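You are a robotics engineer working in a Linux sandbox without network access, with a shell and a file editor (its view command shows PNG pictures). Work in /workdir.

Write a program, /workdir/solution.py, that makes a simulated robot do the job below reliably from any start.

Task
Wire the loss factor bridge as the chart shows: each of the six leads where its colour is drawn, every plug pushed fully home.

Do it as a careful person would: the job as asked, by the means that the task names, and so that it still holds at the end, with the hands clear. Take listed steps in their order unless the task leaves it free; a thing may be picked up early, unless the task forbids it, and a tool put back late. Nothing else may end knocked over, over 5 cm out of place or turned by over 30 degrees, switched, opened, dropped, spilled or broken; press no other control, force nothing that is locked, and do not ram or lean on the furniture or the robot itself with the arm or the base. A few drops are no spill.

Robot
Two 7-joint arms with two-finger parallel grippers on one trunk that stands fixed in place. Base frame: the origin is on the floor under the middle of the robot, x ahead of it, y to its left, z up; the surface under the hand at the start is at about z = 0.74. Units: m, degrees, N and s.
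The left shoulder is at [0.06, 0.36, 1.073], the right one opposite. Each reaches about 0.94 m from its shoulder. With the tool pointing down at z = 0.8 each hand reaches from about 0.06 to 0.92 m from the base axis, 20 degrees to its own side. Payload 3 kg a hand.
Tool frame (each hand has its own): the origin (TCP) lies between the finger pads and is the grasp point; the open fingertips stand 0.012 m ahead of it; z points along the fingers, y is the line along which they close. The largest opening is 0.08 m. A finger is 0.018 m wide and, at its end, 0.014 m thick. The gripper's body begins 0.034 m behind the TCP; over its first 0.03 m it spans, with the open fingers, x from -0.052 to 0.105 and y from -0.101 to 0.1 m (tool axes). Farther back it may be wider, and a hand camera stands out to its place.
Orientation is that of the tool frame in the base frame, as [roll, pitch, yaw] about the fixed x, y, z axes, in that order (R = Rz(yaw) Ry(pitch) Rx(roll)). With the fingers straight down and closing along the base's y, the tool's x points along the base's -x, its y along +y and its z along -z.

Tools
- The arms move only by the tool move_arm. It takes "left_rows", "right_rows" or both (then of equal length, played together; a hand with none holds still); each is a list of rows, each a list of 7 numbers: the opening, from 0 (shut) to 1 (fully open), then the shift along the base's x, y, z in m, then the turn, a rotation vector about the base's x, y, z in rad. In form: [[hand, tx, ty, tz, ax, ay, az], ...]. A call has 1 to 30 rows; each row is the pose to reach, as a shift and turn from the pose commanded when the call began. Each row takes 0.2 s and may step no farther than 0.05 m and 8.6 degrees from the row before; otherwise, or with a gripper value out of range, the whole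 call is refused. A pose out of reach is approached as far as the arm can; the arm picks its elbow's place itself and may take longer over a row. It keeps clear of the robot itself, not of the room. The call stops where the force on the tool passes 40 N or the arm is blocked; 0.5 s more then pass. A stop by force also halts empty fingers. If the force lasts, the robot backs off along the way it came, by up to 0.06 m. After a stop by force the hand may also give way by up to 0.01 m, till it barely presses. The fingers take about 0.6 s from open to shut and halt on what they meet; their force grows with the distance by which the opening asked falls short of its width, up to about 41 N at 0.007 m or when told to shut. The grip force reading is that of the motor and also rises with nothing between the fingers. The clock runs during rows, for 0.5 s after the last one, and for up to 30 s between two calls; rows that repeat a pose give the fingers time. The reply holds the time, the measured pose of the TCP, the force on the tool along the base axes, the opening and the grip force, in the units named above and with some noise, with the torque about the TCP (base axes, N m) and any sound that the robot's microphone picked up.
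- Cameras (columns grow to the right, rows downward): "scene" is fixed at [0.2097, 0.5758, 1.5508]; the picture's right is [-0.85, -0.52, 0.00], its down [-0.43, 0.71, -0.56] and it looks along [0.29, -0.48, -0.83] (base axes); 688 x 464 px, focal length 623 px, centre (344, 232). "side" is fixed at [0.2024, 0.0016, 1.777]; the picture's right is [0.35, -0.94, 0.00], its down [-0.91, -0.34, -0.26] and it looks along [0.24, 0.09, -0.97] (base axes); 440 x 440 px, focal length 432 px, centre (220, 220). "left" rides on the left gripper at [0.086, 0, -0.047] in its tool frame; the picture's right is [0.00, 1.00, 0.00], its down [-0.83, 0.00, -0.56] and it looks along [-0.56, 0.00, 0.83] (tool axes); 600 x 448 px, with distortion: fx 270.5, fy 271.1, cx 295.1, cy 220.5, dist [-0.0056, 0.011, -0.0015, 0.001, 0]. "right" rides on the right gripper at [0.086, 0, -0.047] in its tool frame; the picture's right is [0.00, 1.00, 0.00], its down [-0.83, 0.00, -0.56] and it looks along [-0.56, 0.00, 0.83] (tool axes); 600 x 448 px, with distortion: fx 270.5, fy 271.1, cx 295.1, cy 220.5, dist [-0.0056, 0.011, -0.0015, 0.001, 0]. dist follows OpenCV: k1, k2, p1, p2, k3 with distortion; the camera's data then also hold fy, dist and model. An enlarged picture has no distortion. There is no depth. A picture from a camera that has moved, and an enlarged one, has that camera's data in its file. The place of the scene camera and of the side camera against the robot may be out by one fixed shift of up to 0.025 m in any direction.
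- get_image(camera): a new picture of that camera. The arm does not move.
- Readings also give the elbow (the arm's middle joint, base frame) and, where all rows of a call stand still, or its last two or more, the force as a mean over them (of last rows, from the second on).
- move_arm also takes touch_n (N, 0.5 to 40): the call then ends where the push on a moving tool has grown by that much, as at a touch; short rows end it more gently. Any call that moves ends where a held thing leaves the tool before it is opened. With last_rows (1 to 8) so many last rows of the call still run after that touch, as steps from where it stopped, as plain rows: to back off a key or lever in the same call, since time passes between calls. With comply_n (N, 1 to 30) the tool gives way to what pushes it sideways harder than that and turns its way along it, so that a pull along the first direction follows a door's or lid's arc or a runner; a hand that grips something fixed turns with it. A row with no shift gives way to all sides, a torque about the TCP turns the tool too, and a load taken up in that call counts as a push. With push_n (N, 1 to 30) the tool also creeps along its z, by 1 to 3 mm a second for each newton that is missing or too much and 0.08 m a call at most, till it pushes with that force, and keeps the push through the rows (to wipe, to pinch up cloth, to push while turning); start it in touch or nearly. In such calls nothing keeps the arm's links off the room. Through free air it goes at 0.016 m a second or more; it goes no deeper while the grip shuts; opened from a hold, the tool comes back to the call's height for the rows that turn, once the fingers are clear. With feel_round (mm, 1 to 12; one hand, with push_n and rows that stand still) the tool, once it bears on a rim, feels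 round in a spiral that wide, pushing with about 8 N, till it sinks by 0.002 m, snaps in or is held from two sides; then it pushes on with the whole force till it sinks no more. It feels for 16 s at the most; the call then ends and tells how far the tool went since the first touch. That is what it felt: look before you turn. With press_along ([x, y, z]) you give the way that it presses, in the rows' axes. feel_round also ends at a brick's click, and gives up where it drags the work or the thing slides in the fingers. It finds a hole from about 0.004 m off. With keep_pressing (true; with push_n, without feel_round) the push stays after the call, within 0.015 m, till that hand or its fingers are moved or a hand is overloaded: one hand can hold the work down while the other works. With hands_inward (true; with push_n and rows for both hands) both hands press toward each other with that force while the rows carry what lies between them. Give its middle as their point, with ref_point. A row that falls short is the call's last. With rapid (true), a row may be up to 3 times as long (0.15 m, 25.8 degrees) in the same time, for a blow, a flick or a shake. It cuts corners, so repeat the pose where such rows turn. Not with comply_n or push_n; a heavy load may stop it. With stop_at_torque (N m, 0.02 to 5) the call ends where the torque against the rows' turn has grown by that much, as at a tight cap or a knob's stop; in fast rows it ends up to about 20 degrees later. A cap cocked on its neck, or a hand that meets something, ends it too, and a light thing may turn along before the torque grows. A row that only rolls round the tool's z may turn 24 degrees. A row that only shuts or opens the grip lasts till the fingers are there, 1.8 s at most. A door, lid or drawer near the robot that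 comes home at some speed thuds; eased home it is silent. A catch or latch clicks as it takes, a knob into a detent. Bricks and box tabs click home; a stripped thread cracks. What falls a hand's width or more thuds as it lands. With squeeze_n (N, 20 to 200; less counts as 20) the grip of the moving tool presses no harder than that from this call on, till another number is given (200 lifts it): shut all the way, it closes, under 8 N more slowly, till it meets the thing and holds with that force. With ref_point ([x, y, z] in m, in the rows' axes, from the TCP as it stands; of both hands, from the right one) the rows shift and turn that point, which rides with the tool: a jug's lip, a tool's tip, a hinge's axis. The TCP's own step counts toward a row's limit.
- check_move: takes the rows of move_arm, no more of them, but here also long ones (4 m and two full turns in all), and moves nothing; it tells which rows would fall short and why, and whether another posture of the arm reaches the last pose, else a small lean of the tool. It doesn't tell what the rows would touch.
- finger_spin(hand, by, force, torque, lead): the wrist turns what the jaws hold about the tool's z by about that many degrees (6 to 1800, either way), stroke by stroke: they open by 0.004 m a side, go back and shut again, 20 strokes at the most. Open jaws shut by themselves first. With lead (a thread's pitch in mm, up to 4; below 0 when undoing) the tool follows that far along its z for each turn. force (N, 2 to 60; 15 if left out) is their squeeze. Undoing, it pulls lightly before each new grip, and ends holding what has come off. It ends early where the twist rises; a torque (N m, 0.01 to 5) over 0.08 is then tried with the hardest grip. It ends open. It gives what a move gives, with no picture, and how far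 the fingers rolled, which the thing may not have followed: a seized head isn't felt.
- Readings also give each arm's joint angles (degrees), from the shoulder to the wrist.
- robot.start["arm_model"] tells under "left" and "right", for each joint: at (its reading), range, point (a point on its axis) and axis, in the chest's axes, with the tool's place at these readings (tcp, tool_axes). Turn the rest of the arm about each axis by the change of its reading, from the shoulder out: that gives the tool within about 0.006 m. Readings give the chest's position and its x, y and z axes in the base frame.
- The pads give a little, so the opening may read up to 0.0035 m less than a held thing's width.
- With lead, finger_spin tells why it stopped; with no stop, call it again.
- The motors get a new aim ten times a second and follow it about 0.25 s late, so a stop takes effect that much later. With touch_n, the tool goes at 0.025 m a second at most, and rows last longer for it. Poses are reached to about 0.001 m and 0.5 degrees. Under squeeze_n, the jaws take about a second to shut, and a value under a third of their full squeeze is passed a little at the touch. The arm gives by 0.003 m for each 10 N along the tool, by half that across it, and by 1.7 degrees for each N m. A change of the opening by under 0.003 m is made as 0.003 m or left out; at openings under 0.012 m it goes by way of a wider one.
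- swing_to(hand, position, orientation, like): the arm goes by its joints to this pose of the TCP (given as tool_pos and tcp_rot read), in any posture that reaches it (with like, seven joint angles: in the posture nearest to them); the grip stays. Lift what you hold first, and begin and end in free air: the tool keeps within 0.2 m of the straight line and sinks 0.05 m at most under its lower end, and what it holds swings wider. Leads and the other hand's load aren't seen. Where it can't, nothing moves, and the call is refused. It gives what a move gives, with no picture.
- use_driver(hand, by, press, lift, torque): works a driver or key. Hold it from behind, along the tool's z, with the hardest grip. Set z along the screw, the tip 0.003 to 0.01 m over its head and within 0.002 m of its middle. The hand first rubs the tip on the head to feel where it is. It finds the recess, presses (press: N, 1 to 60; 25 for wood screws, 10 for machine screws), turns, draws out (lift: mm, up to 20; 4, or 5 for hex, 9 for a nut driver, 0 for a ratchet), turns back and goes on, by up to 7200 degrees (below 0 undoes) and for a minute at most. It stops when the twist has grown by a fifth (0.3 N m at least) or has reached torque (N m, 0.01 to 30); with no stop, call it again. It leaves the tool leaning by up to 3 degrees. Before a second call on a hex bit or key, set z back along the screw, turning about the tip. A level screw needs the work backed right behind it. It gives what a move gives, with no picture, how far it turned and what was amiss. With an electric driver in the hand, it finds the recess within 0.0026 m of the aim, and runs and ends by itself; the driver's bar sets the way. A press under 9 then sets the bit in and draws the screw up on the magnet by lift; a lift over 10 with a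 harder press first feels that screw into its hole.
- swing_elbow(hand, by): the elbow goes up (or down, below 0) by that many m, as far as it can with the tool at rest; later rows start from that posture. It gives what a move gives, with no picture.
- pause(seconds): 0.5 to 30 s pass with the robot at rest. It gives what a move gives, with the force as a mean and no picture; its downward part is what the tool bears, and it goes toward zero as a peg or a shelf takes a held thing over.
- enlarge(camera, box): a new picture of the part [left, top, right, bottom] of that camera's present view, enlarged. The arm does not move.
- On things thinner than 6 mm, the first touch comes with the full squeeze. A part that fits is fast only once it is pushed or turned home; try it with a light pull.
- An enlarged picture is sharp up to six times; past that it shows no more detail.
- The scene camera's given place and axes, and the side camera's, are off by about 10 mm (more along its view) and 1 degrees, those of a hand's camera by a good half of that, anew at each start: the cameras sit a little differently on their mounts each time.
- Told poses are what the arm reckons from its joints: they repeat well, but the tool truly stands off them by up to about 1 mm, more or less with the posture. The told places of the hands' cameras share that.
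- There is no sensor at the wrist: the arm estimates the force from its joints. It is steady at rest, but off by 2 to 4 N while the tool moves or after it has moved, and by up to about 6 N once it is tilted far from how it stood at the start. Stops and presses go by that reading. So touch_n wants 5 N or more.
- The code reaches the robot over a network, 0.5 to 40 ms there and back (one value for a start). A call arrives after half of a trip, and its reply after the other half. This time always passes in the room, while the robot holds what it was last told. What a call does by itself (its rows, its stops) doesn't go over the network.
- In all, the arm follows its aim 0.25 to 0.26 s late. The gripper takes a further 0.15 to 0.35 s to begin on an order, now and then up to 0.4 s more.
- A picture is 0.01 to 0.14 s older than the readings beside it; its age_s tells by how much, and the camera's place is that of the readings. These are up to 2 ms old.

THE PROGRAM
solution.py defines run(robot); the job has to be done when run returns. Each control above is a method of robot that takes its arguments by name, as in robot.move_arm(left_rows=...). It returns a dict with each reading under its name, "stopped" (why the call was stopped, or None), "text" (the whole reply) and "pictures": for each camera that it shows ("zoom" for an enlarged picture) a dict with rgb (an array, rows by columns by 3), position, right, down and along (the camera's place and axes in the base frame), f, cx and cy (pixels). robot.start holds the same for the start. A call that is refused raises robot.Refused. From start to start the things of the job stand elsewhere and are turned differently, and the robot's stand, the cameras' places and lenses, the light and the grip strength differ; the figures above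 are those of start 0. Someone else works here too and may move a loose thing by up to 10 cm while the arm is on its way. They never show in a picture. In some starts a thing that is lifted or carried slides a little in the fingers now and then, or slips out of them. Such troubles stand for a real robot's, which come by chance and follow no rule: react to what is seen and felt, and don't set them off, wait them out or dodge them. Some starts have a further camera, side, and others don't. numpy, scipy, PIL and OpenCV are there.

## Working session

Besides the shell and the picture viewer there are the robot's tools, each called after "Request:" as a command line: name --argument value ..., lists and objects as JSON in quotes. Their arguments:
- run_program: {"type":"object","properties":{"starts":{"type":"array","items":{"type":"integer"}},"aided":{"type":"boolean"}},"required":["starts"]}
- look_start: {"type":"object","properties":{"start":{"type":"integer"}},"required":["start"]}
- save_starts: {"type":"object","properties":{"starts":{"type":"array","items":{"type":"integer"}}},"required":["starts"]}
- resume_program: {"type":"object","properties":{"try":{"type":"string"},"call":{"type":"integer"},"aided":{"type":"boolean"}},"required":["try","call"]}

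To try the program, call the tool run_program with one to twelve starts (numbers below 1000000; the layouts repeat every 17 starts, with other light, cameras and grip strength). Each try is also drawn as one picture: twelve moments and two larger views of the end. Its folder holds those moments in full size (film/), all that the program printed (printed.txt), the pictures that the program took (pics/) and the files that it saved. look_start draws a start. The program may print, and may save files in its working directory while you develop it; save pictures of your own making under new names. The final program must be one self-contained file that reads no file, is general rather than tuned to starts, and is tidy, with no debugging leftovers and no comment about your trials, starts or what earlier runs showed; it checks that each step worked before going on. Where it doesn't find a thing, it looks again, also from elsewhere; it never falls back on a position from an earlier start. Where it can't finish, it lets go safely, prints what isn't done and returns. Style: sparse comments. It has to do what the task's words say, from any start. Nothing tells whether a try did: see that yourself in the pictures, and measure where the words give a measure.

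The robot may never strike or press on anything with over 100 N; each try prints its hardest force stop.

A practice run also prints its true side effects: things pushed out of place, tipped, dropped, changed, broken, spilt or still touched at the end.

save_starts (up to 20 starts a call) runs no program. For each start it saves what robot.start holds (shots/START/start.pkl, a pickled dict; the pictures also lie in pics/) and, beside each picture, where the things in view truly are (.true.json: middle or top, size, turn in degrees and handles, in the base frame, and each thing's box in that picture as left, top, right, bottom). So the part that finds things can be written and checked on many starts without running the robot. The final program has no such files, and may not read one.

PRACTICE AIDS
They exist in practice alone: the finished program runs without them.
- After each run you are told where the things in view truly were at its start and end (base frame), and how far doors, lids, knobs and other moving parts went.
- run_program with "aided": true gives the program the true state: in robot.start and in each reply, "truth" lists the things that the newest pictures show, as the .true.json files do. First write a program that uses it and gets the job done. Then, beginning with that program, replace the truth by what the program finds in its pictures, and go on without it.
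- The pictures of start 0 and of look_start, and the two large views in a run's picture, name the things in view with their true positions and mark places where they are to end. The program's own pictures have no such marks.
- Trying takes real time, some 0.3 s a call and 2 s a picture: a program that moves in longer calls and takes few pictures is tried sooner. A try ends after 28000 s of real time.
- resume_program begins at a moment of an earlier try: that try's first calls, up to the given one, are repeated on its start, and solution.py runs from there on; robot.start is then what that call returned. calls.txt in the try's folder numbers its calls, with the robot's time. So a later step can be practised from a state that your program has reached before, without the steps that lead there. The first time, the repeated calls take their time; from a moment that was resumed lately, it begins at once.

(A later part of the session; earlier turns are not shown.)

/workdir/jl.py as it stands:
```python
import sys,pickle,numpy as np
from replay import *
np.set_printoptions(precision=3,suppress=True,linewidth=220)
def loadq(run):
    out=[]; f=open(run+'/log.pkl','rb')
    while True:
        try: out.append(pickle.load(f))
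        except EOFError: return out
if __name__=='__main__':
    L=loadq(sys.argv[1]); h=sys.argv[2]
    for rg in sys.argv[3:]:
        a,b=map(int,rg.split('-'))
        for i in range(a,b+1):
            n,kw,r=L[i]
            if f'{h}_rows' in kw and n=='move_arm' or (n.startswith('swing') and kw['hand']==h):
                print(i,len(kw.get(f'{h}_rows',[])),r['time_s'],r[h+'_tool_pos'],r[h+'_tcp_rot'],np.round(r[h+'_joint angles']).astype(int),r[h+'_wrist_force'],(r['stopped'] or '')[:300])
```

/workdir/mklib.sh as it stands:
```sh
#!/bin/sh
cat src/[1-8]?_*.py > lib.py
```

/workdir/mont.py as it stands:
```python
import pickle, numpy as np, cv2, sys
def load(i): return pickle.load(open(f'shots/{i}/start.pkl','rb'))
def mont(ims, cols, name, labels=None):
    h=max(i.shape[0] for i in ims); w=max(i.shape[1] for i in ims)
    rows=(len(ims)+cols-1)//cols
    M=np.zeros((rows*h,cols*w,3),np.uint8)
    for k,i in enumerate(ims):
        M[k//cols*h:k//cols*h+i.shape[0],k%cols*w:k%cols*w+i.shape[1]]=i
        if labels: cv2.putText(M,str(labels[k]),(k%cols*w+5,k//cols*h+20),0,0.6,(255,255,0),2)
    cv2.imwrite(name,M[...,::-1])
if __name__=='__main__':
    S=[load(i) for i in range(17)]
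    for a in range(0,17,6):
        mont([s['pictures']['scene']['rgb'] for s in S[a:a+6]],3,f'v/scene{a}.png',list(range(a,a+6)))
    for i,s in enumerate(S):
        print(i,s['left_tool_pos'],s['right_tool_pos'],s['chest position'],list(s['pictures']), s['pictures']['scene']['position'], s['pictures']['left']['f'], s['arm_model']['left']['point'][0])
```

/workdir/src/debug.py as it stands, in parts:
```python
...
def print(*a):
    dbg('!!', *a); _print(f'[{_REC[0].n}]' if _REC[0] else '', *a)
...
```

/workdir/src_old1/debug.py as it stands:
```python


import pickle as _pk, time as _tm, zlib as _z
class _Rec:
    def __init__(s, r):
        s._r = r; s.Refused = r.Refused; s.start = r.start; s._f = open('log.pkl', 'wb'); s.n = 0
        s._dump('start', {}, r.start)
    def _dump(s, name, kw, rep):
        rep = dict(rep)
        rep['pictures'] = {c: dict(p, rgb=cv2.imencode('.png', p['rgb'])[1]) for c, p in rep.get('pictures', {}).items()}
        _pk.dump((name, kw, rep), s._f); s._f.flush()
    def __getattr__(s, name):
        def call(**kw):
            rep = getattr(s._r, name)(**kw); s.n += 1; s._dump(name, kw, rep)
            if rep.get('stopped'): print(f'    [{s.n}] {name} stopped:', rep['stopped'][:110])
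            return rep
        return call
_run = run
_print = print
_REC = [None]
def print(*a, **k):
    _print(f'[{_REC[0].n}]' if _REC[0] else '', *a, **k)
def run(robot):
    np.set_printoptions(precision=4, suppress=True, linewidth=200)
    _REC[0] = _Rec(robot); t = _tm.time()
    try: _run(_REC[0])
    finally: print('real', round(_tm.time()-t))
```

```bash
cd /workdir && cat src/70_job.py src/debug.py; cat sm.py lp.py
```

```text
NEAR_LEADS, FAR_LEADS = list(WIRING)[:4], list(WIRING)[4:]
# Where along the row the far leads' plugs wait, clear of the other leads: the outer plug first.
WAITING_SPOTS = {9: 0.42, 11: 0.35, 7: -0.39, 1: -0.32}


class Job:
    """Keeps track of the leads and sockets and chooses what to do next."""

    def __init__(self, robot):
        self.hands = [Hand(robot, name) for name in SIDE]
        self.filled, self.ends, self.failed_grips = {}, {}, []
        self.shifts = dict.fromkeys(LEAD_OF, 0)
        self.row = self.table = None

    def prepare(self):
        for hand in self.hands:
            hand.follow(hand.way_to((0.44, 0.5 * hand.side, 1.06), (180 * hand.side, 0, 0)), rest=0)
        for hand in self.hands:
            calibrate(hand, find_row(hand))
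            if not self.table:
                self.row, self.table = hand.row, Table(hand.row)
            for left in (0.12, 0.37):
                self.look(hand, -0.13, left * hand.side, 1.0)
            hand.park()

    def use(self, hand):
        for other in self.hands:
            if other is not hand and other.row:
                other.park()
        if hand.swivel()[0] < 5:
            dbg("   lost posture", hand.name)  # DBG
            hand.take_posture()
        return hand

    def covers(self, hand):
        home = [home_plug(self.row, socket).world(PLUG_BODY * 1.2) for socket in self.filled]
        return [instruments(self.row), *hand_covers(hand), *home]

    def look(self, hand, ahead, left, height):
        """Maps the table from above the given place."""
        position = self.row.place(np.clip(ahead, -0.2, -0.03) - 0.06, left, height)
        self.use(hand).travel(hand.way_to(position, (self.row.yaw, 22, 0)), rest=2)
        self.table.update(hand.picture([70, 0, 530, 345]), self.covers(hand))

    def hand_for(self, point):
        """The hand that is at work already if it reaches the point with ease, else the nearer one."""
        return min(self.hands, key=lambda hand: -hand.side * point[1] + 0.3 * np.linalg.norm(hand.position - point))

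    def was_seen(self, *plugs):
        """Looks at those places that have not been seen since the last move; True if there were none."""
        seen = True
        for plug in plugs:
            if not self.table.is_fresh(plug.middle):
                self.look(self.hand_for(plug.middle), *self.row.local(plug.middle), 0.97)
                self.table.fresh[self.table.cell(plug.middle)], seen = True, False
        return seen

    def assign(self):
        """Gives each socket its plug, left to left so that no lead is twisted; True if all are beyond doubt."""
        self.ends, certain = {socket: home_plug(self.row, socket) for socket in self.filled}, True
        for colour in COLOURS:
            sockets = [k for k in range(12) if WIRING[LEAD_OF[k]] == colour and k not in self.filled]
            plugs = sorted((plug for plug in self.table.plugs if plug.colour == colour), key=lambda plug: -plug.score)
            certain &= not sockets or sum(plug.score > SURE for plug in plugs) == len(sockets)
            if len(plugs) >= len(sockets):
                self.ends.update(zip(sockets, sorted(plugs[:len(sockets)], key=lambda plug: -self.row.local(plug.middle)[1])))
        return certain

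    def locate(self):
        """Searches the table, from other places each time, while plugs are missing or in doubt."""
        while not self.assign() and self.table.searches < 3:
            dbg("search", self.table.searches, [(p.colour, np.round(self.row.local(p.middle), 2).tolist(), round(float(p.score), 2)) for p in self.table.plugs])  # DBG
            shift = (0.0, 0.05, -0.06)[self.table.searches]
            self.table.searches += 1
            first = min(self.hands, key=lambda hand: hand.position[2])
            for left in first.side * np.array([0.37, 0.12, -0.12, -0.37]):
                self.look(self.hand_for(self.row.place(0, left, 1.0)), -0.13 + shift, left + shift, 1.0)

    def lift_and_carry(self, grip, position, angles):
        """Waypoints from a grip, along a lane in front of the plugs that are home, to a pose."""
        start = grip.position
        if covered(self.table, grip.plug, grip.offset + 0.008, 0.02) > 0.08:
            way = [(start + 0.005 * UP, grip.angles), (start + 0.02 * UP - 0.035 * grip.plug.axis, grip.angles)]
        else:
            way = [(start + 0.03 * UP, grip.angles)]
        (ahead, left), (end_ahead, end_left) = self.row.local(way[-1][0]), self.row.local(position)
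        lane = -0.17 if abs(left - end_left) > 0.15 else -0.125
        return way + [(self.row.place(min(ahead, lane), left, CARRY_Z), grip.angles),
                      (self.row.place(min(end_ahead, lane), end_left, CARRY_Z), angles), (position, angles)]

    def come_over(self, hand, grip, ends):
        """Brings the hand over the plug; False if it could not take it so, or bring it to the given poses."""
        grip.angles[0] = (wrap(grip.angles[0] * hand.side - 70) + 70) * hand.side
        if (not all(in_reach(hand, *pose) for pose in [(grip.position, grip.angles), (grip.hover(), grip.angles), *ends])
                or any(grip.plug.distance(plug) < 0.008 and (grip.flip, grip.tilt, hand) == kind for plug, kind in self.failed_grips)):
            return False
        if self.use(hand).travel(hand.way_to(grip.hover(), grip.angles), gap=grip.gap, rest=2):
            hand.keep_elbow_out()
            if hand.can_reach(grip.position, grip.angles):
                return True
        dbg("   cannot come over", hand.name, grip.position, grip.angles, hand.reply["stopped"], np.round(hand.read("joint angles")))  # DBG
        self.failed_grips.append((grip.plug, (grip.flip, grip.tilt, hand)))
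        return False

    def pick(self, hand, grip, for_socket):
        """Takes a close look at the plug from above, corrects the grip and takes it."""
        plug, colour = grip.plug, grip.plug.colour
        view, covers = hand.close_up(plug.middle, 0.055), self.covers(hand)
        self.table.update(view, covers)
        near = [other for other in self.table.plugs if other.colour == colour and other.distance(plug) < 0.02
                and abs(wrap(other.yaw - plug.yaw)) < 25]
        if not near:
            raise Trouble(f"the {colour} plug is no longer where it was seen")
        plug, body, pin = fit_plug(view, near[0], (0.003, 0.003, 0.002, 0.1, 0.06), covers)
        dbg("   fit", plug.middle, "yaw %.1f pitch %.1f agree %.2f %.2f score %.2f" % (plug.yaw, plug.pitch, body, pin, near[0].score))  # DBG
        if body < 0.4:
            self.table.plugs.remove(near[0])
            raise Trouble(f"what looked like a {colour} plug is none")
        closer = best_grip(self.table, self.filled, plug, grip.flip, grip.tilt, for_socket)
        self.failed_grips.append((plug, (grip.flip, grip.tilt, hand)))
        if not closer:
            raise Trouble(f"there is no room round the {colour} plug")
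        closer.angles[0] = grip.angles[0] + wrap(closer.angles[0] - grip.angles[0])
        dbg("   grip", closer.flip, closer.tilt, closer.skew, closer.offset, closer.clearance, "cost %.2f" % closer.cost)  # DBG
        self.table.go_stale()
        hand.take(closer)
        self.failed_grips.pop()
        self.table.plugs.remove(near[0])
        hand.close_up([plug.along(-0.015), plug.along(PIN_TIP)], 0.03)  # DBG
        return closer

    def plug_in(self, socket):
        """Puts the socket's plug in if one hand can do it all; False if none can."""
        plug = self.ends[socket]
        grip = best_grip(self.table, self.filled, plug, 0, GRIP_TILT, True)
        if not grip or grip.cost > 6:
            dbg("no direct grip for", socket, grip and grip.cost)  # DBG
            return False
        for hand in sorted(self.hands, key=lambda hand: -hand.side * (plug.middle + self.row.sockets[socket])[1]):
            front = hand.front_of(socket)
            home = (self.row.place(-0.01, SOCKET_SPOTS[socket], SOCKET_Z + 0.01), front[0][1])
            if self.come_over(hand, grip, front + [home]):
                dbg("PLUG", plug.colour, np.round(self.row.local(plug.middle), 3), round(plug.yaw), "->", socket, hand.name)  # DBG
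                grip = self.pick(hand, grip, True)
                hand.carry(self.lift_and_carry(grip, *front[0]))
                hand.insert(socket, self.filled)
                self.check(hand, socket, 0.003)
                return True
        return False

    def check(self, hand, socket, allowed):
        """Sees that the socket's plug stands out by no more than is allowed, and pushes it again if it does."""
        self.filled.pop(socket, None)
        for _ in range(3):
            found = hand.seated(socket)
            if not found:
                raise Trouble(f"socket {socket + 1} is empty")
            if found[1] < allowed:
                self.filled[socket] = hand, found[1]
                return
            if hand.push_again(found[0], socket):
                allowed = 0.003
        raise Trouble(f"the plug in socket {socket + 1} does not go home")

    def free_spots(self, socket, goal):
        """Ways to lay the socket's plug down near a place along the row, as (cost, plug), the best first."""
        plug, spots = self.ends[socket], []
        patch = block(np.arange(-0.034, 0.04, 0.003), np.arange(-0.033, 0.034, 0.003), (0,))
        for ahead, left in itertools.product(np.arange(-0.265, -0.099, 0.015), np.arange(-0.435, 0.44, 0.015)):
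            there = Plug(plug.colour, self.row.place(ahead, left, LYING_Z), self.row.inward)
            points = there.world(patch)
            along, across = (points - plug.middle) @ plug.axis, (points - plug.middle) @ plug.across
            kinds = np.where((np.abs(along + 0.03) < 0.065) & (np.abs(across) < 0.013), BARE, self.table.kinds(points))
            cost = 6 * abs(left - goal) + 4 * abs(ahead + 0.15) + 16 * np.mean(kinds >= 0) + np.mean(kinds == UNSEEN)
            cost += 25 * max(0.23 - stretch(self.hands[int(there.middle[1] < 0)], there.along(-0.045) + 0.07 * UP, (0, GRIP_TILT, 0)), 0)
            for k, other in self.ends.items():
                if k != socket:
                    cost += 5 * (other.distance(there) < 0.055)
                    if k == MATE[socket] or (other.colour == plug.colour and k not in self.filled):
                        cost += 4 * (on_its_side(self.row, socket, there, k, other) < 0.04)
            cost += 40 * max(span(there, self.ends.get(MATE[socket], there)) - (CABLE_LENGTH - 0.04), 0)
            spots.append((cost, there))
        return sorted(spots, key=lambda spot: spot[0])

    def shift(self, socket, spots):
        """Lays the plug down on the first of the spots in reach, with its pin towards the instruments."""
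        plug = self.ends[socket]
        if not self.was_seen(spots[0][1]):
            return
        self.shifts[socket] += 1
        grips = [best_grip(self.table, self.filled, plug, flip, tilt, False)
                 for flip, tilt in ((0, GRIP_TILT), (0, 22), (0, 10), (180, 10), (180, GRIP_TILT))]
        for grip in sorted(filter(None, grips), key=lambda grip: grip.cost):
            for hand in sorted(self.hands, key=lambda hand: -hand.side * (plug.middle + spots[0][1].middle)[1]):
                angles = (self.row.yaw + grip.flip * hand.side, grip.tilt, 0)
                offset = attitude(angles) @ grip.held()[0]
                there = next((there for _, there in spots[:40] if in_reach(hand, there.middle - offset + 0.06 * UP, angles)
                              and hand_is_clear(self.row, self.filled, there.middle - offset, angles, 0.026)), None)
                if there and self.come_over(hand, grip, [(there.middle - offset, angles)]):
                    dbg("SHIFT", socket, plug.colour, np.round(self.row.local(plug.middle), 3), round(plug.yaw), "->", np.round(self.row.local(there.middle), 3), hand.name)  # DBG
                    grip = self.pick(hand, grip, False)
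                    hand.carry(self.lift_and_carry(grip, np.r_[(there.middle - offset)[:2], CARRY_Z], angles))
                    self.table.plugs.append(hand.lay_down())
                    hand.release()
                    return
        raise Trouble(f"a {plug.colour} plug cannot be reached")

    def clear_the_way(self, forecast, cost, order):
        """Moves a plug aside on which a cable would come to lie; True if there was something to see to."""
        for socket, goal in WAITING_SPOTS.items():
            lead = LEAD_OF[socket]
            if (all(k in self.ends and k not in self.filled for k in lead) and self.shifts[socket] < 2
                    and abs(self.row.local(self.ends[socket].middle)[1]) < abs(goal) - 0.02
                    and any(map(forecast.in_the_way, lead))):
                if self.was_seen(self.ends[socket]):
                    self.shift(socket, self.free_spots(socket, goal))
                return True
        first = order[0][0]
        for socket, risk in order[1:]:
            if self.shifts[socket] < 2 and min(risk, forecast.risk(socket, [LEAD_OF[first]], forecast.filled | {first})) > 0.2:
                if not self.was_seen(self.ends[socket]):
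                    return True
                here = self.row.local(self.ends[socket].middle)[1]
                nearby = [spot for spot in self.free_spots(socket, here) if spot[1].distance(self.ends[socket]) < 0.16]
                spots = [(clutter + 5 * Forecast(self.row, {**self.ends, socket: there}, self.filled, forecast.leads,
                                                 socket).best(forecast.filled)[0], there)
                         for clutter, there in nearby[:120]]
                spots.sort(key=lambda spot: spot[0])
                dbg("   victim", socket, "now %.2f best %.2f" % (5 * cost, spots[0][0]))  # DBG
                if spots and spots[0][0] < 5 * cost + 0.5:
                    self.shift(socket, spots)
                    return True
        return False

    def advance(self, lead):
        """Plugs in an end of a far lead, or brings one nearer by as much as its cable allows."""
        sockets = [k for k in lead if k not in self.filled]
        if not self.was_seen(*(self.ends[k] for k in sockets)):
            return
        forecast = Forecast(self.row, self.ends, self.filled, [lead])
        for socket in sockets:
            if forecast.strain(socket, MATE[socket] in self.filled) < 0.5 and self.plug_in(socket):
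                return
        spots = {k: self.free_spots(k, SOCKET_SPOTS[k]) for k in sockets}
        socket = max(sockets, key=lambda k: self.ends[k].distance(home_plug(self.row, k))
                     - spots[k][0][1].distance(home_plug(self.row, k)) - 0.02 * self.shifts[k])
        self.shift(socket, spots[socket])

    def step(self):
        """Takes one look, or moves one plug."""
        self.locate()
        near, far = ([lead for lead in leads if all(k in self.ends for k in lead)] for leads in (NEAR_LEADS, FAR_LEADS))
        forecast = Forecast(self.row, self.ends, self.filled, near)
        cost, order = forecast.best(forecast.filled)
        dbg("plan %.2f" % cost, [(k, round(r, 2)) for k, r in order])  # DBG
        far = [lead for lead in far if any(k not in self.filled for k in lead)]
        if order:
            socket = order[0][0]
            if (self.was_seen(self.ends[socket], self.ends[MATE[socket]]) and not self.clear_the_way(forecast, cost, order)
                    and not self.plug_in(socket)):
                self.shift(socket, self.free_spots(socket, self.row.local(self.ends[socket].middle)[1]))
        elif far:
            self.advance(far[0])
        else:
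            self.table.go_stale()
            raise Trouble("a plug was not found")

    def inspect(self):
        """Looks once more at every plug that was put in."""
        for hand in self.hands:
            for socket, (by, standing_out) in sorted(self.filled.items(), reverse=hand.side < 0):
                if by is hand:
                    self.check(self.use(hand), socket, standing_out + 0.0008)

    def make_safe(self):
        """Lays down whatever a hand still holds, and lifts the hands off the table."""
        for hand in self.hands:
            if hand.held:
                ahead, left = self.row.local(hand.position)
                socket = min((k for k in self.ends if k not in self.filled), key=lambda k: self.ends[k].distance(hand.taken))
                there = self.free_spots(socket, (left + self.row.local(hand.taken.middle)[1]) / 2)[0][1]
                angles = (self.row.yaw + 180 * round((hand.angles[0] - self.row.yaw) / 180), hand.angles[1], 0)
                hand.follow([(self.row.place(min(ahead, -0.08), left, hand.position[2] + 0.005), None),
                             (np.r_[(there.middle - attitude(angles) @ hand.held[0])[:2], CARRY_Z], angles)], step=0.02)
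                self.table.plugs.append(hand.lay_down())
                hand.release()
            elif hand.position[2] < TRAVEL_Z:
                hand.go(gap=max(hand.gap, 0.026))
                hand.go(np.r_[hand.position[:2], TRAVEL_Z], step=0.025)

    def work(self):
        self.prepare()
        troubles = 0
        for _ in range(150):
            try:
                self.make_safe()
                if troubles > 8:
                    return
                if len(self.filled) == 12:
                    return self.inspect()
                self.step()
            except Trouble as trouble:
                print(trouble)
                troubles += 1


def run(robot):
    job = Job(robot)
    try:
        job.work()
    except Trouble as trouble:
        print(trouble)
    for hand in job.hands:
        hand.park()
    print("filled", sorted(job.filled))


import pickle as _pk, time as _tm
class _Rec:
    def __init__(s, r):
        s._r = r; s.Refused = r.Refused; s.start = r.start; s._f = open('log.pkl', 'wb'); s.n = 0; s.t = 0
        s._dump('start', {}, r.start)
    def _dump(s, name, kw, rep):
        rep = dict(rep)
        rep['pictures'] = {c: dict(p, rgb=cv2.imencode('.png', p['rgb'])[1]) for c, p in rep.get('pictures', {}).items()}
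        _pk.dump((name, kw, rep), s._f); s._f.flush()
    def __getattr__(s, name):
        def call(**kw):
            try: rep = getattr(s._r, name)(**kw)
            except s.Refused as e:
                dbg('REFUSED', name, str(e)[:300]); raise
            s.n += 1; s._dump(name, kw, rep); s.t = rep.get('time_s', s.t)
            if rep.get('stopped'): dbg(f'    {name} stopped:', rep['stopped'][:130])
            return rep
        return call
_run = run
_print = print
_REC = [None]
_F = [None]
def dbg(*a):
    _print(f'[{_REC[0].n}]' if _REC[0] else '', *a, file=_F[0], flush=True)
def print(*a):
    dbg('!!', *a); _print(f'[{_REC[0].n}]' if _REC[0] else '', *a)
def run(robot):
    np.set_printoptions(precision=3, suppress=True, linewidth=200)
    _F[0] = open('dbg.txt', 'w')
    _REC[0] = _Rec(robot); t = _tm.time()
    try: _run(_REC[0])
    finally: dbg('real', round(_tm.time()-t), 'sim', _REC[0].t)
import sys,re,glob
# short summary of dbg logs: sm.py 012 [start]
for f in sorted(glob.glob(f'runs/{sys.argv[1]}_start{sys.argv[2] if len(sys.argv)>2 else "*"}/dbg.txt')):
    out=[]
    for l in open(f):
        m=re.match(r'\[(\d+)\] +(.*)',l)
        if not m: continue
        n,t=m.groups()
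        if g:=re.match(r'PLUG \w+ \[ *(\S+) +(\S+) *\] (\S+) -> (\d+) (\w)',t): out.append(f'{n}:P{g[4]}{g[5]}'+(f'({g[3]}°)' if abs(int(g[3]))>45 else ''))
        elif g:=re.match(r'(SHIFT|PULL) (\d+) \w+ \[ *(\S+) +(\S+) *\] (\S+) -> \[ *(\S+) +(\S+) *\] (\w)',t):
            c=lambda v:round(float(v)*100)
            out.append(f'{n}:{g[1][0]}{"u" if g[1]=="PULL" else ""}{g[2]}{g[8]}({c(g[3])},{c(g[4])},{g[5]}°>{c(g[6])},{c(g[7])})')
        elif t.startswith('search'): out.append('s')
        elif t.startswith('!!') and 'filled' not in t: out.append(f'\n   {n}:{t[:110]}\n  ')
        elif t.startswith(('cannot come','lost posture','REFUSED','no direct','LIFT')): out.append(f'{n}:<{t[:22]}>')
        elif g:=re.match(r'grip (\S+) (\S+) (\S+) .*cost (\S+)',t):
            if float(g[4])>1.5 or g[2]!='35': out.append(f'<g{g[1]}/{g[2]}/{g[3]} c{g[4]}>')
        elif g:=re.match(r'gap (\S+)',t):
            if not 0.0138<float(g[1])<0.0155: out.append(f'<gap{g[1]}>')
        elif t.startswith('real'): out.append(t)
    print(f.split('/')[1],' '.join(out))
import sys
from jl import *
from mont import mont
# lp.py run:call ... -> the last picture at or before each call ('end' = film end); L suffix = last table look
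ims=[];lab=[];C={}
for a in sys.argv[1:]:
    r,c=a.split(':'); run='runs/%s_start%s'%tuple(r.split('.'))
    if c=='end':
        import glob; im=cv2.imread(sorted(glob.glob(run+'/film/*'))[-1])[...,::-1]; ims.append(cv2.resize(im,(600,int(600*im.shape[0]/im.shape[1])))[:448]); lab.append(a); continue
    L=C.setdefault(run,None) or loadq(run); C[run]=L
    look=c.endswith('L'); i=min(int(c.rstrip('L')),len(L)-1)
    while not (L[i][2]['pictures'] and (not look or L[i][1].get('box')==[70,0,530,345])): i-=1
    ims.append(cv2.imdecode(list(L[i][2]['pictures'].values())[0]['rgb'],1)); lab.append(f'{r}:{i}')
mont(ims,min(3,len(ims)),'v/a.png',lab)
```

View /workdir/v/a.png

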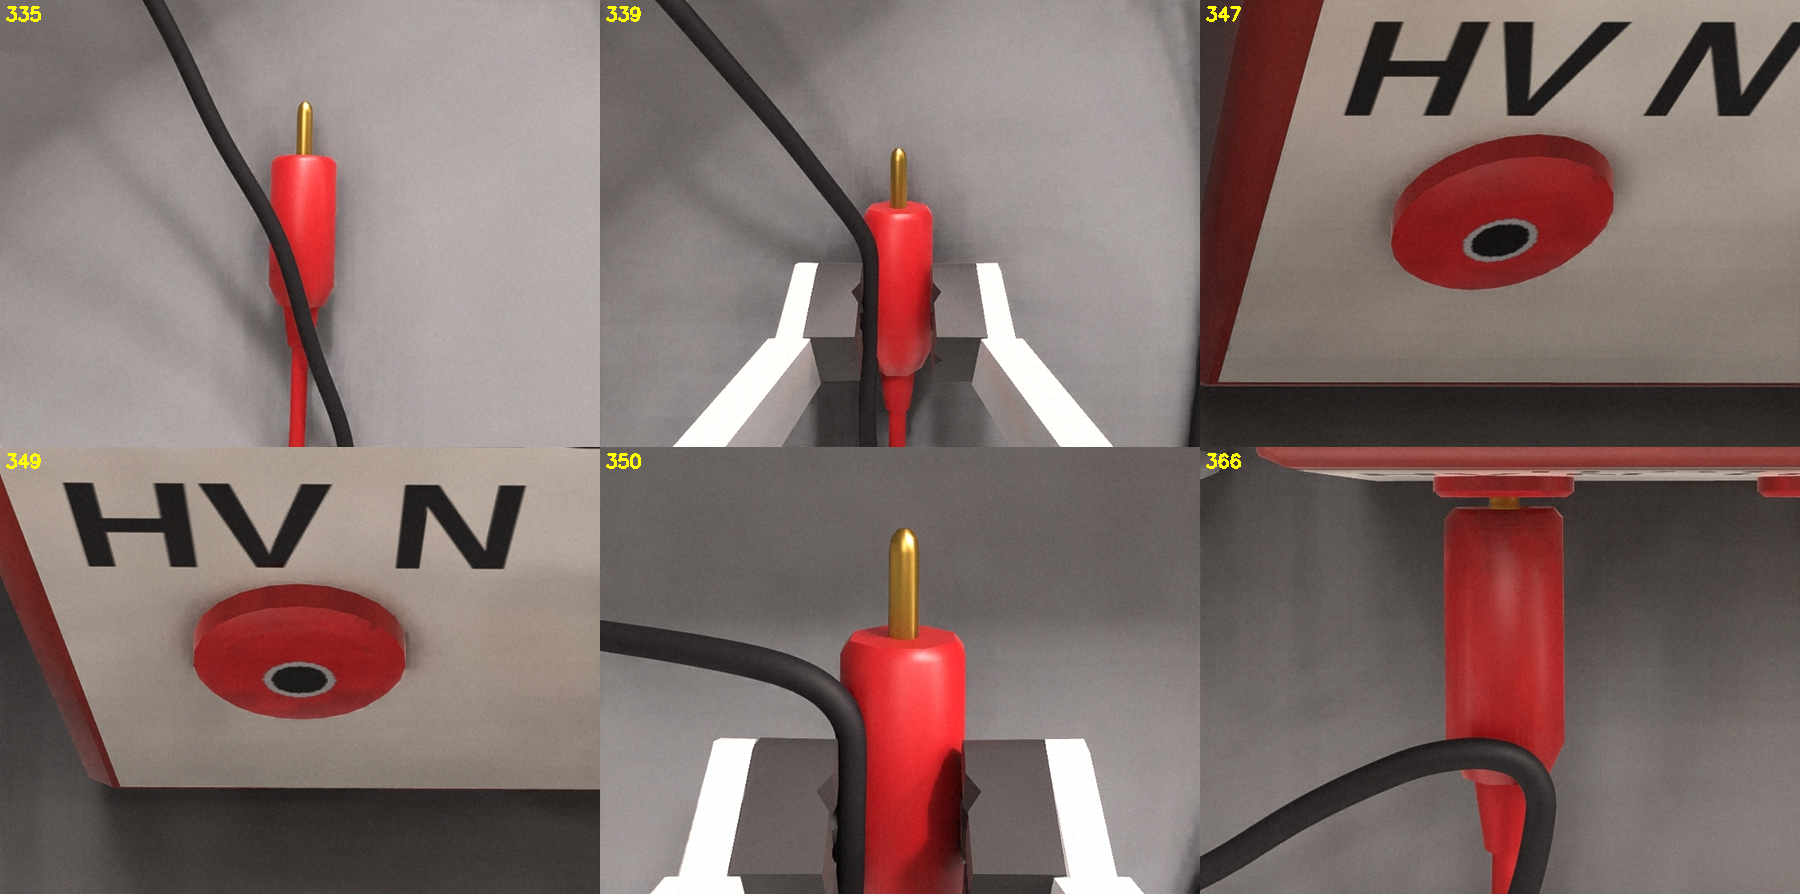

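```bash
cd /workdir && cat t7.py | head -40; python sm.py 012; python sm.py 011
```

```text
import lib as S, pickle, numpy as np, cv2, json
from mont import mont
ims=[]
R={}
for k in range(17):
    s=pickle.load(open(f'shots/{k}/start.pkl','rb'))
    v=S.View(s['pictures']['scene'],np.zeros(6))
    T=json.load(open(f'shots/{k}/pics/000_scene.true.json'))
    T=T if isinstance(T,list) else T['things']
    pl=[t for t in T if 'plug' in t['name']]
    ym=np.mean([t['centre'][1] for t in pl])-0.07
    x=np.arange(0.76,0.26,-0.0016); y=np.arange(ym+0.52,ym-0.52,-0.0016)
    g=np.stack(np.broadcast_arrays(x[:,None],y[None],0.744),-1)
    im=v.sample(g); im[~v.sees(g)]=0; ims.append(im)
mont(ims,3,'v/a.png',list(range(17)))
012_start10 s s 114:S9l(-17,25,15°>-14,42) s s s 217:S11l(-13,21,-20°>-12,36) <g0/35/28 c8.97> real 294 sim 266.1
012_start12 s s 113:P0l 156:P3l 193:P2l 242:S6r(-19,-5,-65°>-19,9) 268:P4r 318:S6l(-18,8,-55°>-19,9) 356:P5r 417:P8r 475:P10r(-50°) 537:P6r(-50°) 589:S1r(-8,-36,40°>-12,-6) 623:P7r 679:P1l 
   721:!! a yellow plug cannot be reached
   
   721:!! a yellow plug cannot be reached
   
   721:!! a yellow plug cannot be reached
   
   721:!! a yellow plug cannot be reached
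   
   721:!! a yellow plug cannot be reached
   
   721:!! a yellow plug cannot be reached
   
   721:!! a yellow plug cannot be reached
   
   721:!! a yellow plug cannot be reached
   
   721:!! a yellow plug cannot be reached
   real 1340 sim 907.9
012_start14 63:S9l(-14,35,-35°>-14,42) 88:S11l(-18,29,-35°>-14,34) 113:P0l s s s 228:P3l 265:P2l 306:S6l(-5,0,-20°>-13,9) 328:P5l 366:P6l 414:P4r 451:P8r 506:P10r(-55°) 565:S1r(-18,-31,-10°>-16,8) 613:P7r(-65°) 662:P1l 709:S11l(-15,34,0°>-26,3) 748:S9l(-19,34,45°>-13,9) s s s 850:P11r 910:P9r(70°) real 1792 sim 1230.9
012_start4 63:S9l(-8,37,-5°>-14,42) 
   71:!! the yellow plug slipped out of the left hand
   s s s 150:S11l(-9,31,-5°>-14,34) s s s 238:S7r(-17,-26,-5°>-14,-39) 278:S1r(-16,-19,30°>-14,-32) 306:P0l 352:S5l(-11,-4,5°>-18,-6) 379:S3l(-16,8,-40°>-25,8) <g0/35/28 c12.58> real 580 sim 484.5
012_start6 65:<cannot come over left > 84:S9r(-16,34,-15°>-10,38) <g0/35/-14 c2.12> 120:S9l(-11,38,-5°>-10,42) <g0/35/-14 c2.12> 142:S11l(-17,28,-15°>-12,34) 164:P0l 203:S3l(-10,19,-10°>-14,24) 226:S3l(-10,20,-15°>-16,24) 248:P2l 300:S6r(-4,6,-10°>-10,9) 334:P3l s s s 460:S5r(-9,-6,10°>-16,-8) s s s 561:P6r 
   562:!! the black plug is no longer where it was seen
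   564:<no direct grip for 6 1> 573:S6r(-10,-11,-170°>-14,-2) 
   574:!! the black plug is no longer where it was seen
   585:P8r s s s 699:P5r s s s 828:<no direct grip for 6 N> 
   828:!! a black plug cannot be reached
   828:<no direct grip for 6 N> 
   828:!! a black plug cannot be reached
   828:<no direct grip for 6 N> 
   828:!! a black plug cannot be reached
   828:<no direct grip for 6 N> 
   828:!! a black plug cannot be reached
   828:<no direct grip for 6 N> 
   828:!! a black plug cannot be reached
   828:<no direct grip for 6 N> 
   828:!! a black plug cannot be reached
   828:<no direct grip for 6 N> 
   828:!! a black plug cannot be reached
   real 1158 sim 953.6
012_start9 65:S2l(-5,6,-30°>-10,8) 88:P0l 132:S2l(-9,7,-40°>-12,8) 160:P3l 193:<no direct grip for 2 1> 196:S2l(-9,6,-45°>-12,10) <g0/35/28 c11.93> real 371 sim 245.7
011_start0 50:S9l(-9,38,-15°>-14,42) 67:S11l(-11,32,-15°>-16,34) 95:S2r(-11,10,0°>-28,30) 113:P0l 152:P3l 188:S5r(-13,-5,15°>-18,-6) 210:P6l 244:P5l 283:P2l(95°) 315:P8r 347:P4r 389:P10r(-55°) 424:S1r(-2,-35,15°>-12,-6) 445:P7r 480:P1l 519:S11l(-16,35,5°>-28,3) s s s 574:S9l(-21,34,45°>-26,9) s 605:S11r(-28,3,-30°>-18,-28) 627:P9r(75°) 661:P11r real 1792 sim 1141.5
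011_start13 s s s 87:S9l(-17,34,-15°>-18,42) <g180/35/0 c3.46> s s s 140:S11l(-18,28,-15°>-16,36) <g0/10/0 c2.09> s s s 192:S7l(-17,-35,-25°>-18,-39) s s s 244:S1l(-14,-29,-25°>-19,-32) s s s 296:P0l s s s 362:S3l(-10,18,-20°>-28,22) <g0/10/0 c2.00> s s s 414:P2l s s s 477:S5l(-12,-5,15°>-28,-4) s s s 528:P6l s s s 596:P3r(-50°) s s s 664:S5l(-26,0,50°>-24,0) s 693:P5l 728:P8l 758:P4l 794:S7r(-21,-33,-70°>-18,-39) 818:S1r(-13,-18,-60°>-16,-32) s s s 875:P10r(-100°) 915:S1r(-13,-34,-35°>-26,4) 936:P7r(-50°) 974:S1l(-26,6,80°>-16,22) <g0/10/0 c2.00> s 1006:P1l(60°) 
   1013:!! the left arm did not get through: None
   s 1037:P1l(50°) 1076:S11l(-16,36,-5°>-28,3) <g0/10/0 c2.00> s s s 1131:S9l(-22,35,45°>-26,9) <g0/10/0 c2.00> s s s 1184:S11r(-28,3,-25°>-18,-28) s s s 1237:P9r(75°) s s s 1302:P11r real 3047 sim 2219.0
011_start14 50:S9l(-14,35,-35°>-18,42) 67:S11l(-18,29,-30°>-18,34) 84:P0l 116:P3l 147:P2l 183:P8r 219:P5l 252:P6l 
   256:!! the fingers could not come down round the black plug
   262:P6l 
   266:!! the fingers could not come down round the black plug
   272:P6l 
   276:!! the fingers could not come down round the black plug
   282:P6l 
   286:!! the fingers could not come down round the black plug
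   292:P6l 
   296:!! the fingers could not come down round the black plug
   302:P6l 
   306:!! the fingers could not come down round the black plug
   real 589 sim 420.9
```

```bash
cd /workdir && ./mklib.sh; python t7.py && python -c "
import cv2; im=cv2.imread('v/a.png'); print(im.shape)"
```

```text
(1878, 1950, 3)
```

View /workdir/v/a.png

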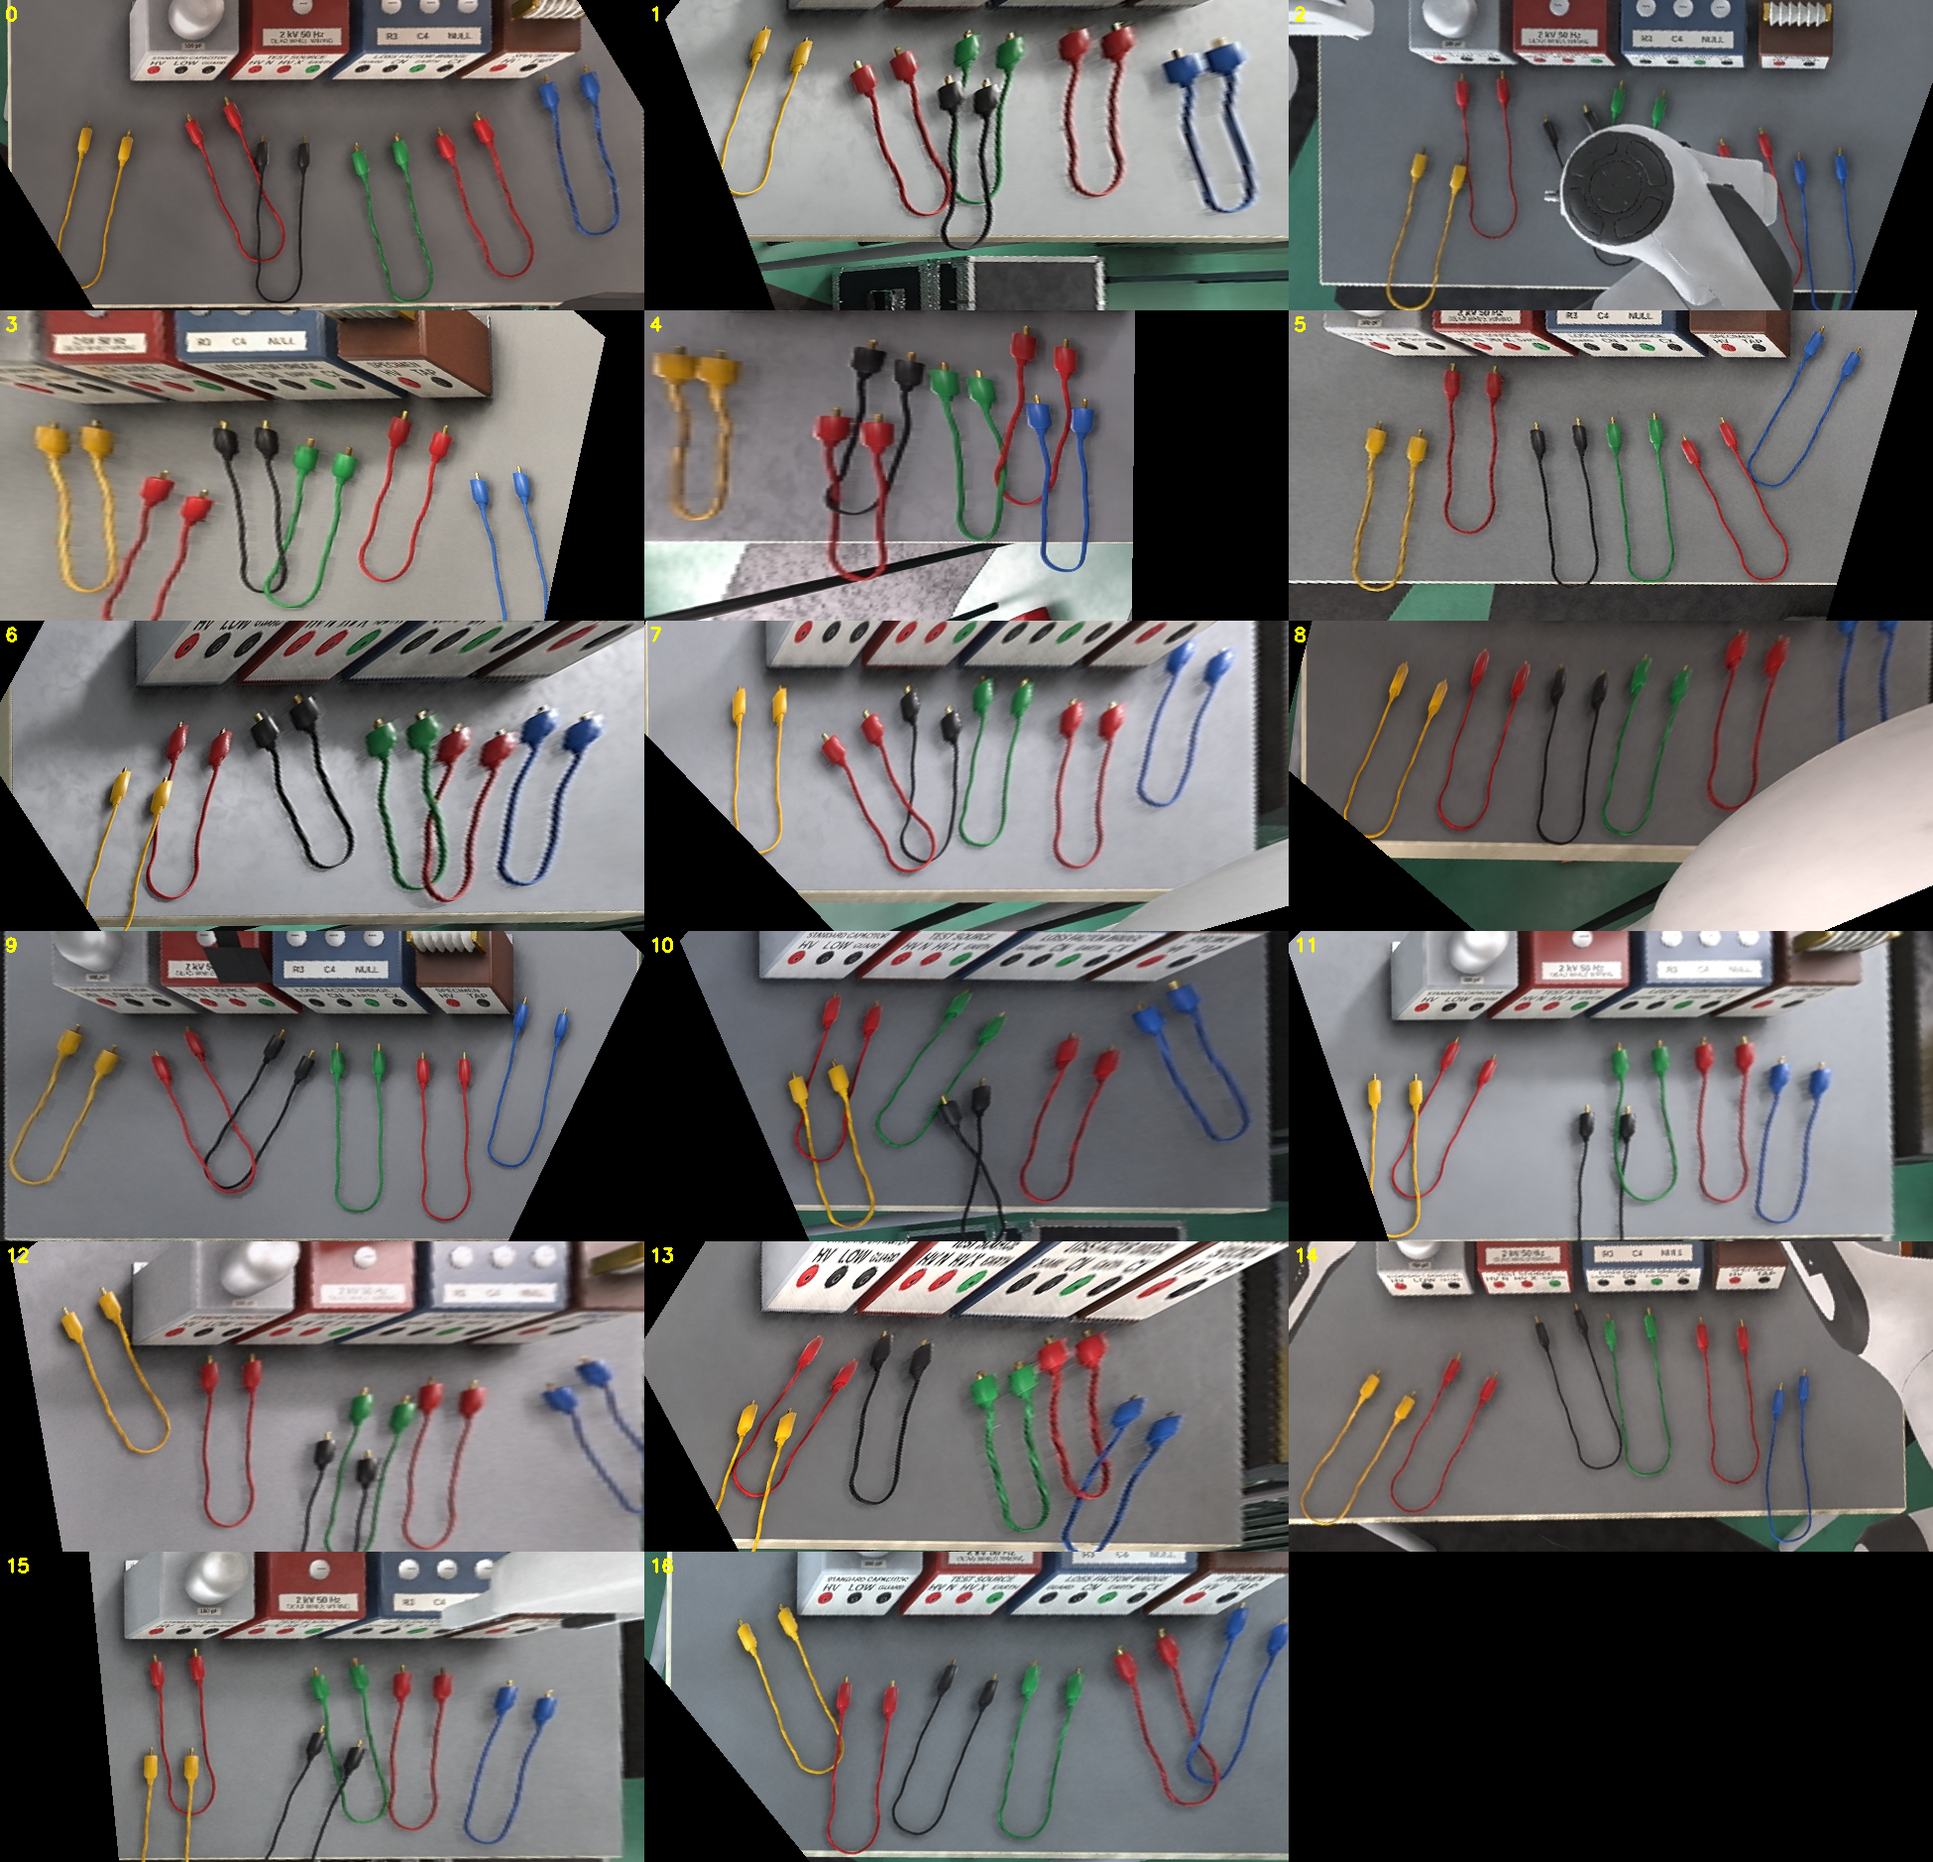

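```bash
cd /workdir && grep -n "search" runs/012_start6/dbg.txt | cut -c1-330 | sed -n '1p;4p;7p;10p'; python lp.py 012.6:562 012.6:574 012.6:560L 012.6:828L 012.6:end 012.14:end
```

```text
98:[378] search 0 [('green', [-0.08, -0.12], 1.63), ('green', [-0.09, -0.06], 1.63), ('red', [-0.1, -0.17], 1.61), ('red', [-0.11, -0.24], 1.56), ('black', [-0.03, 0.01], 1.0), ('yellow', [-0.11, 0.35], 1.56), ('yellow', [-0.11, 0.42], 1.56), ('red', [-0.25, 0.37], 1.02), ('blue', [-0.07, -0.3], 1.6), ('blue', [-0.09, -0.36], 1.
107:[476] search 0 [('green', [-0.08, -0.12], 1.64), ('yellow', [-0.11, 0.35], 1.59), ('yellow', [-0.11, 0.42], 1.52), ('red', [-0.11, -0.23], 1.63), ('red', [-0.1, -0.17], 1.56), ('blue', [-0.08, -0.36], 1.43), ('blue', [-0.07, -0.3], 1.39), ('black', [-0.03, 0.01], 1.02), ('green', [-0.16, -0.07], 1.5)]
133:[616] search 0 [('red', [-0.1, -0.17], 1.51), ('yellow', [-0.11, 0.35], 1.61), ('yellow', [-0.11, 0.42], 1.55), ('green', [-0.16, -0.07], 1.54), ('red', [-0.11, -0.23], 1.62), ('blue', [-0.07, -0.3], 1.41), ('blue', [-0.08, -0.36], 1.4)]
173:[757] search 0 [('yellow', [-0.11, 0.35], 1.6), ('yellow', [-0.11, 0.42], 1.52), ('black', [-0.12, -0.16], 0.92), ('red', [-0.11, -0.23], 1.63), ('red', [-0.1, -0.17], 1.56), ('blue', [-0.08, -0.36], 1.42), ('blue', [-0.07, -0.3], 1.41), ('black', [-0.04, 0.01], 1.0), ('black', [-0.02, 0.0], 1.04)]
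```

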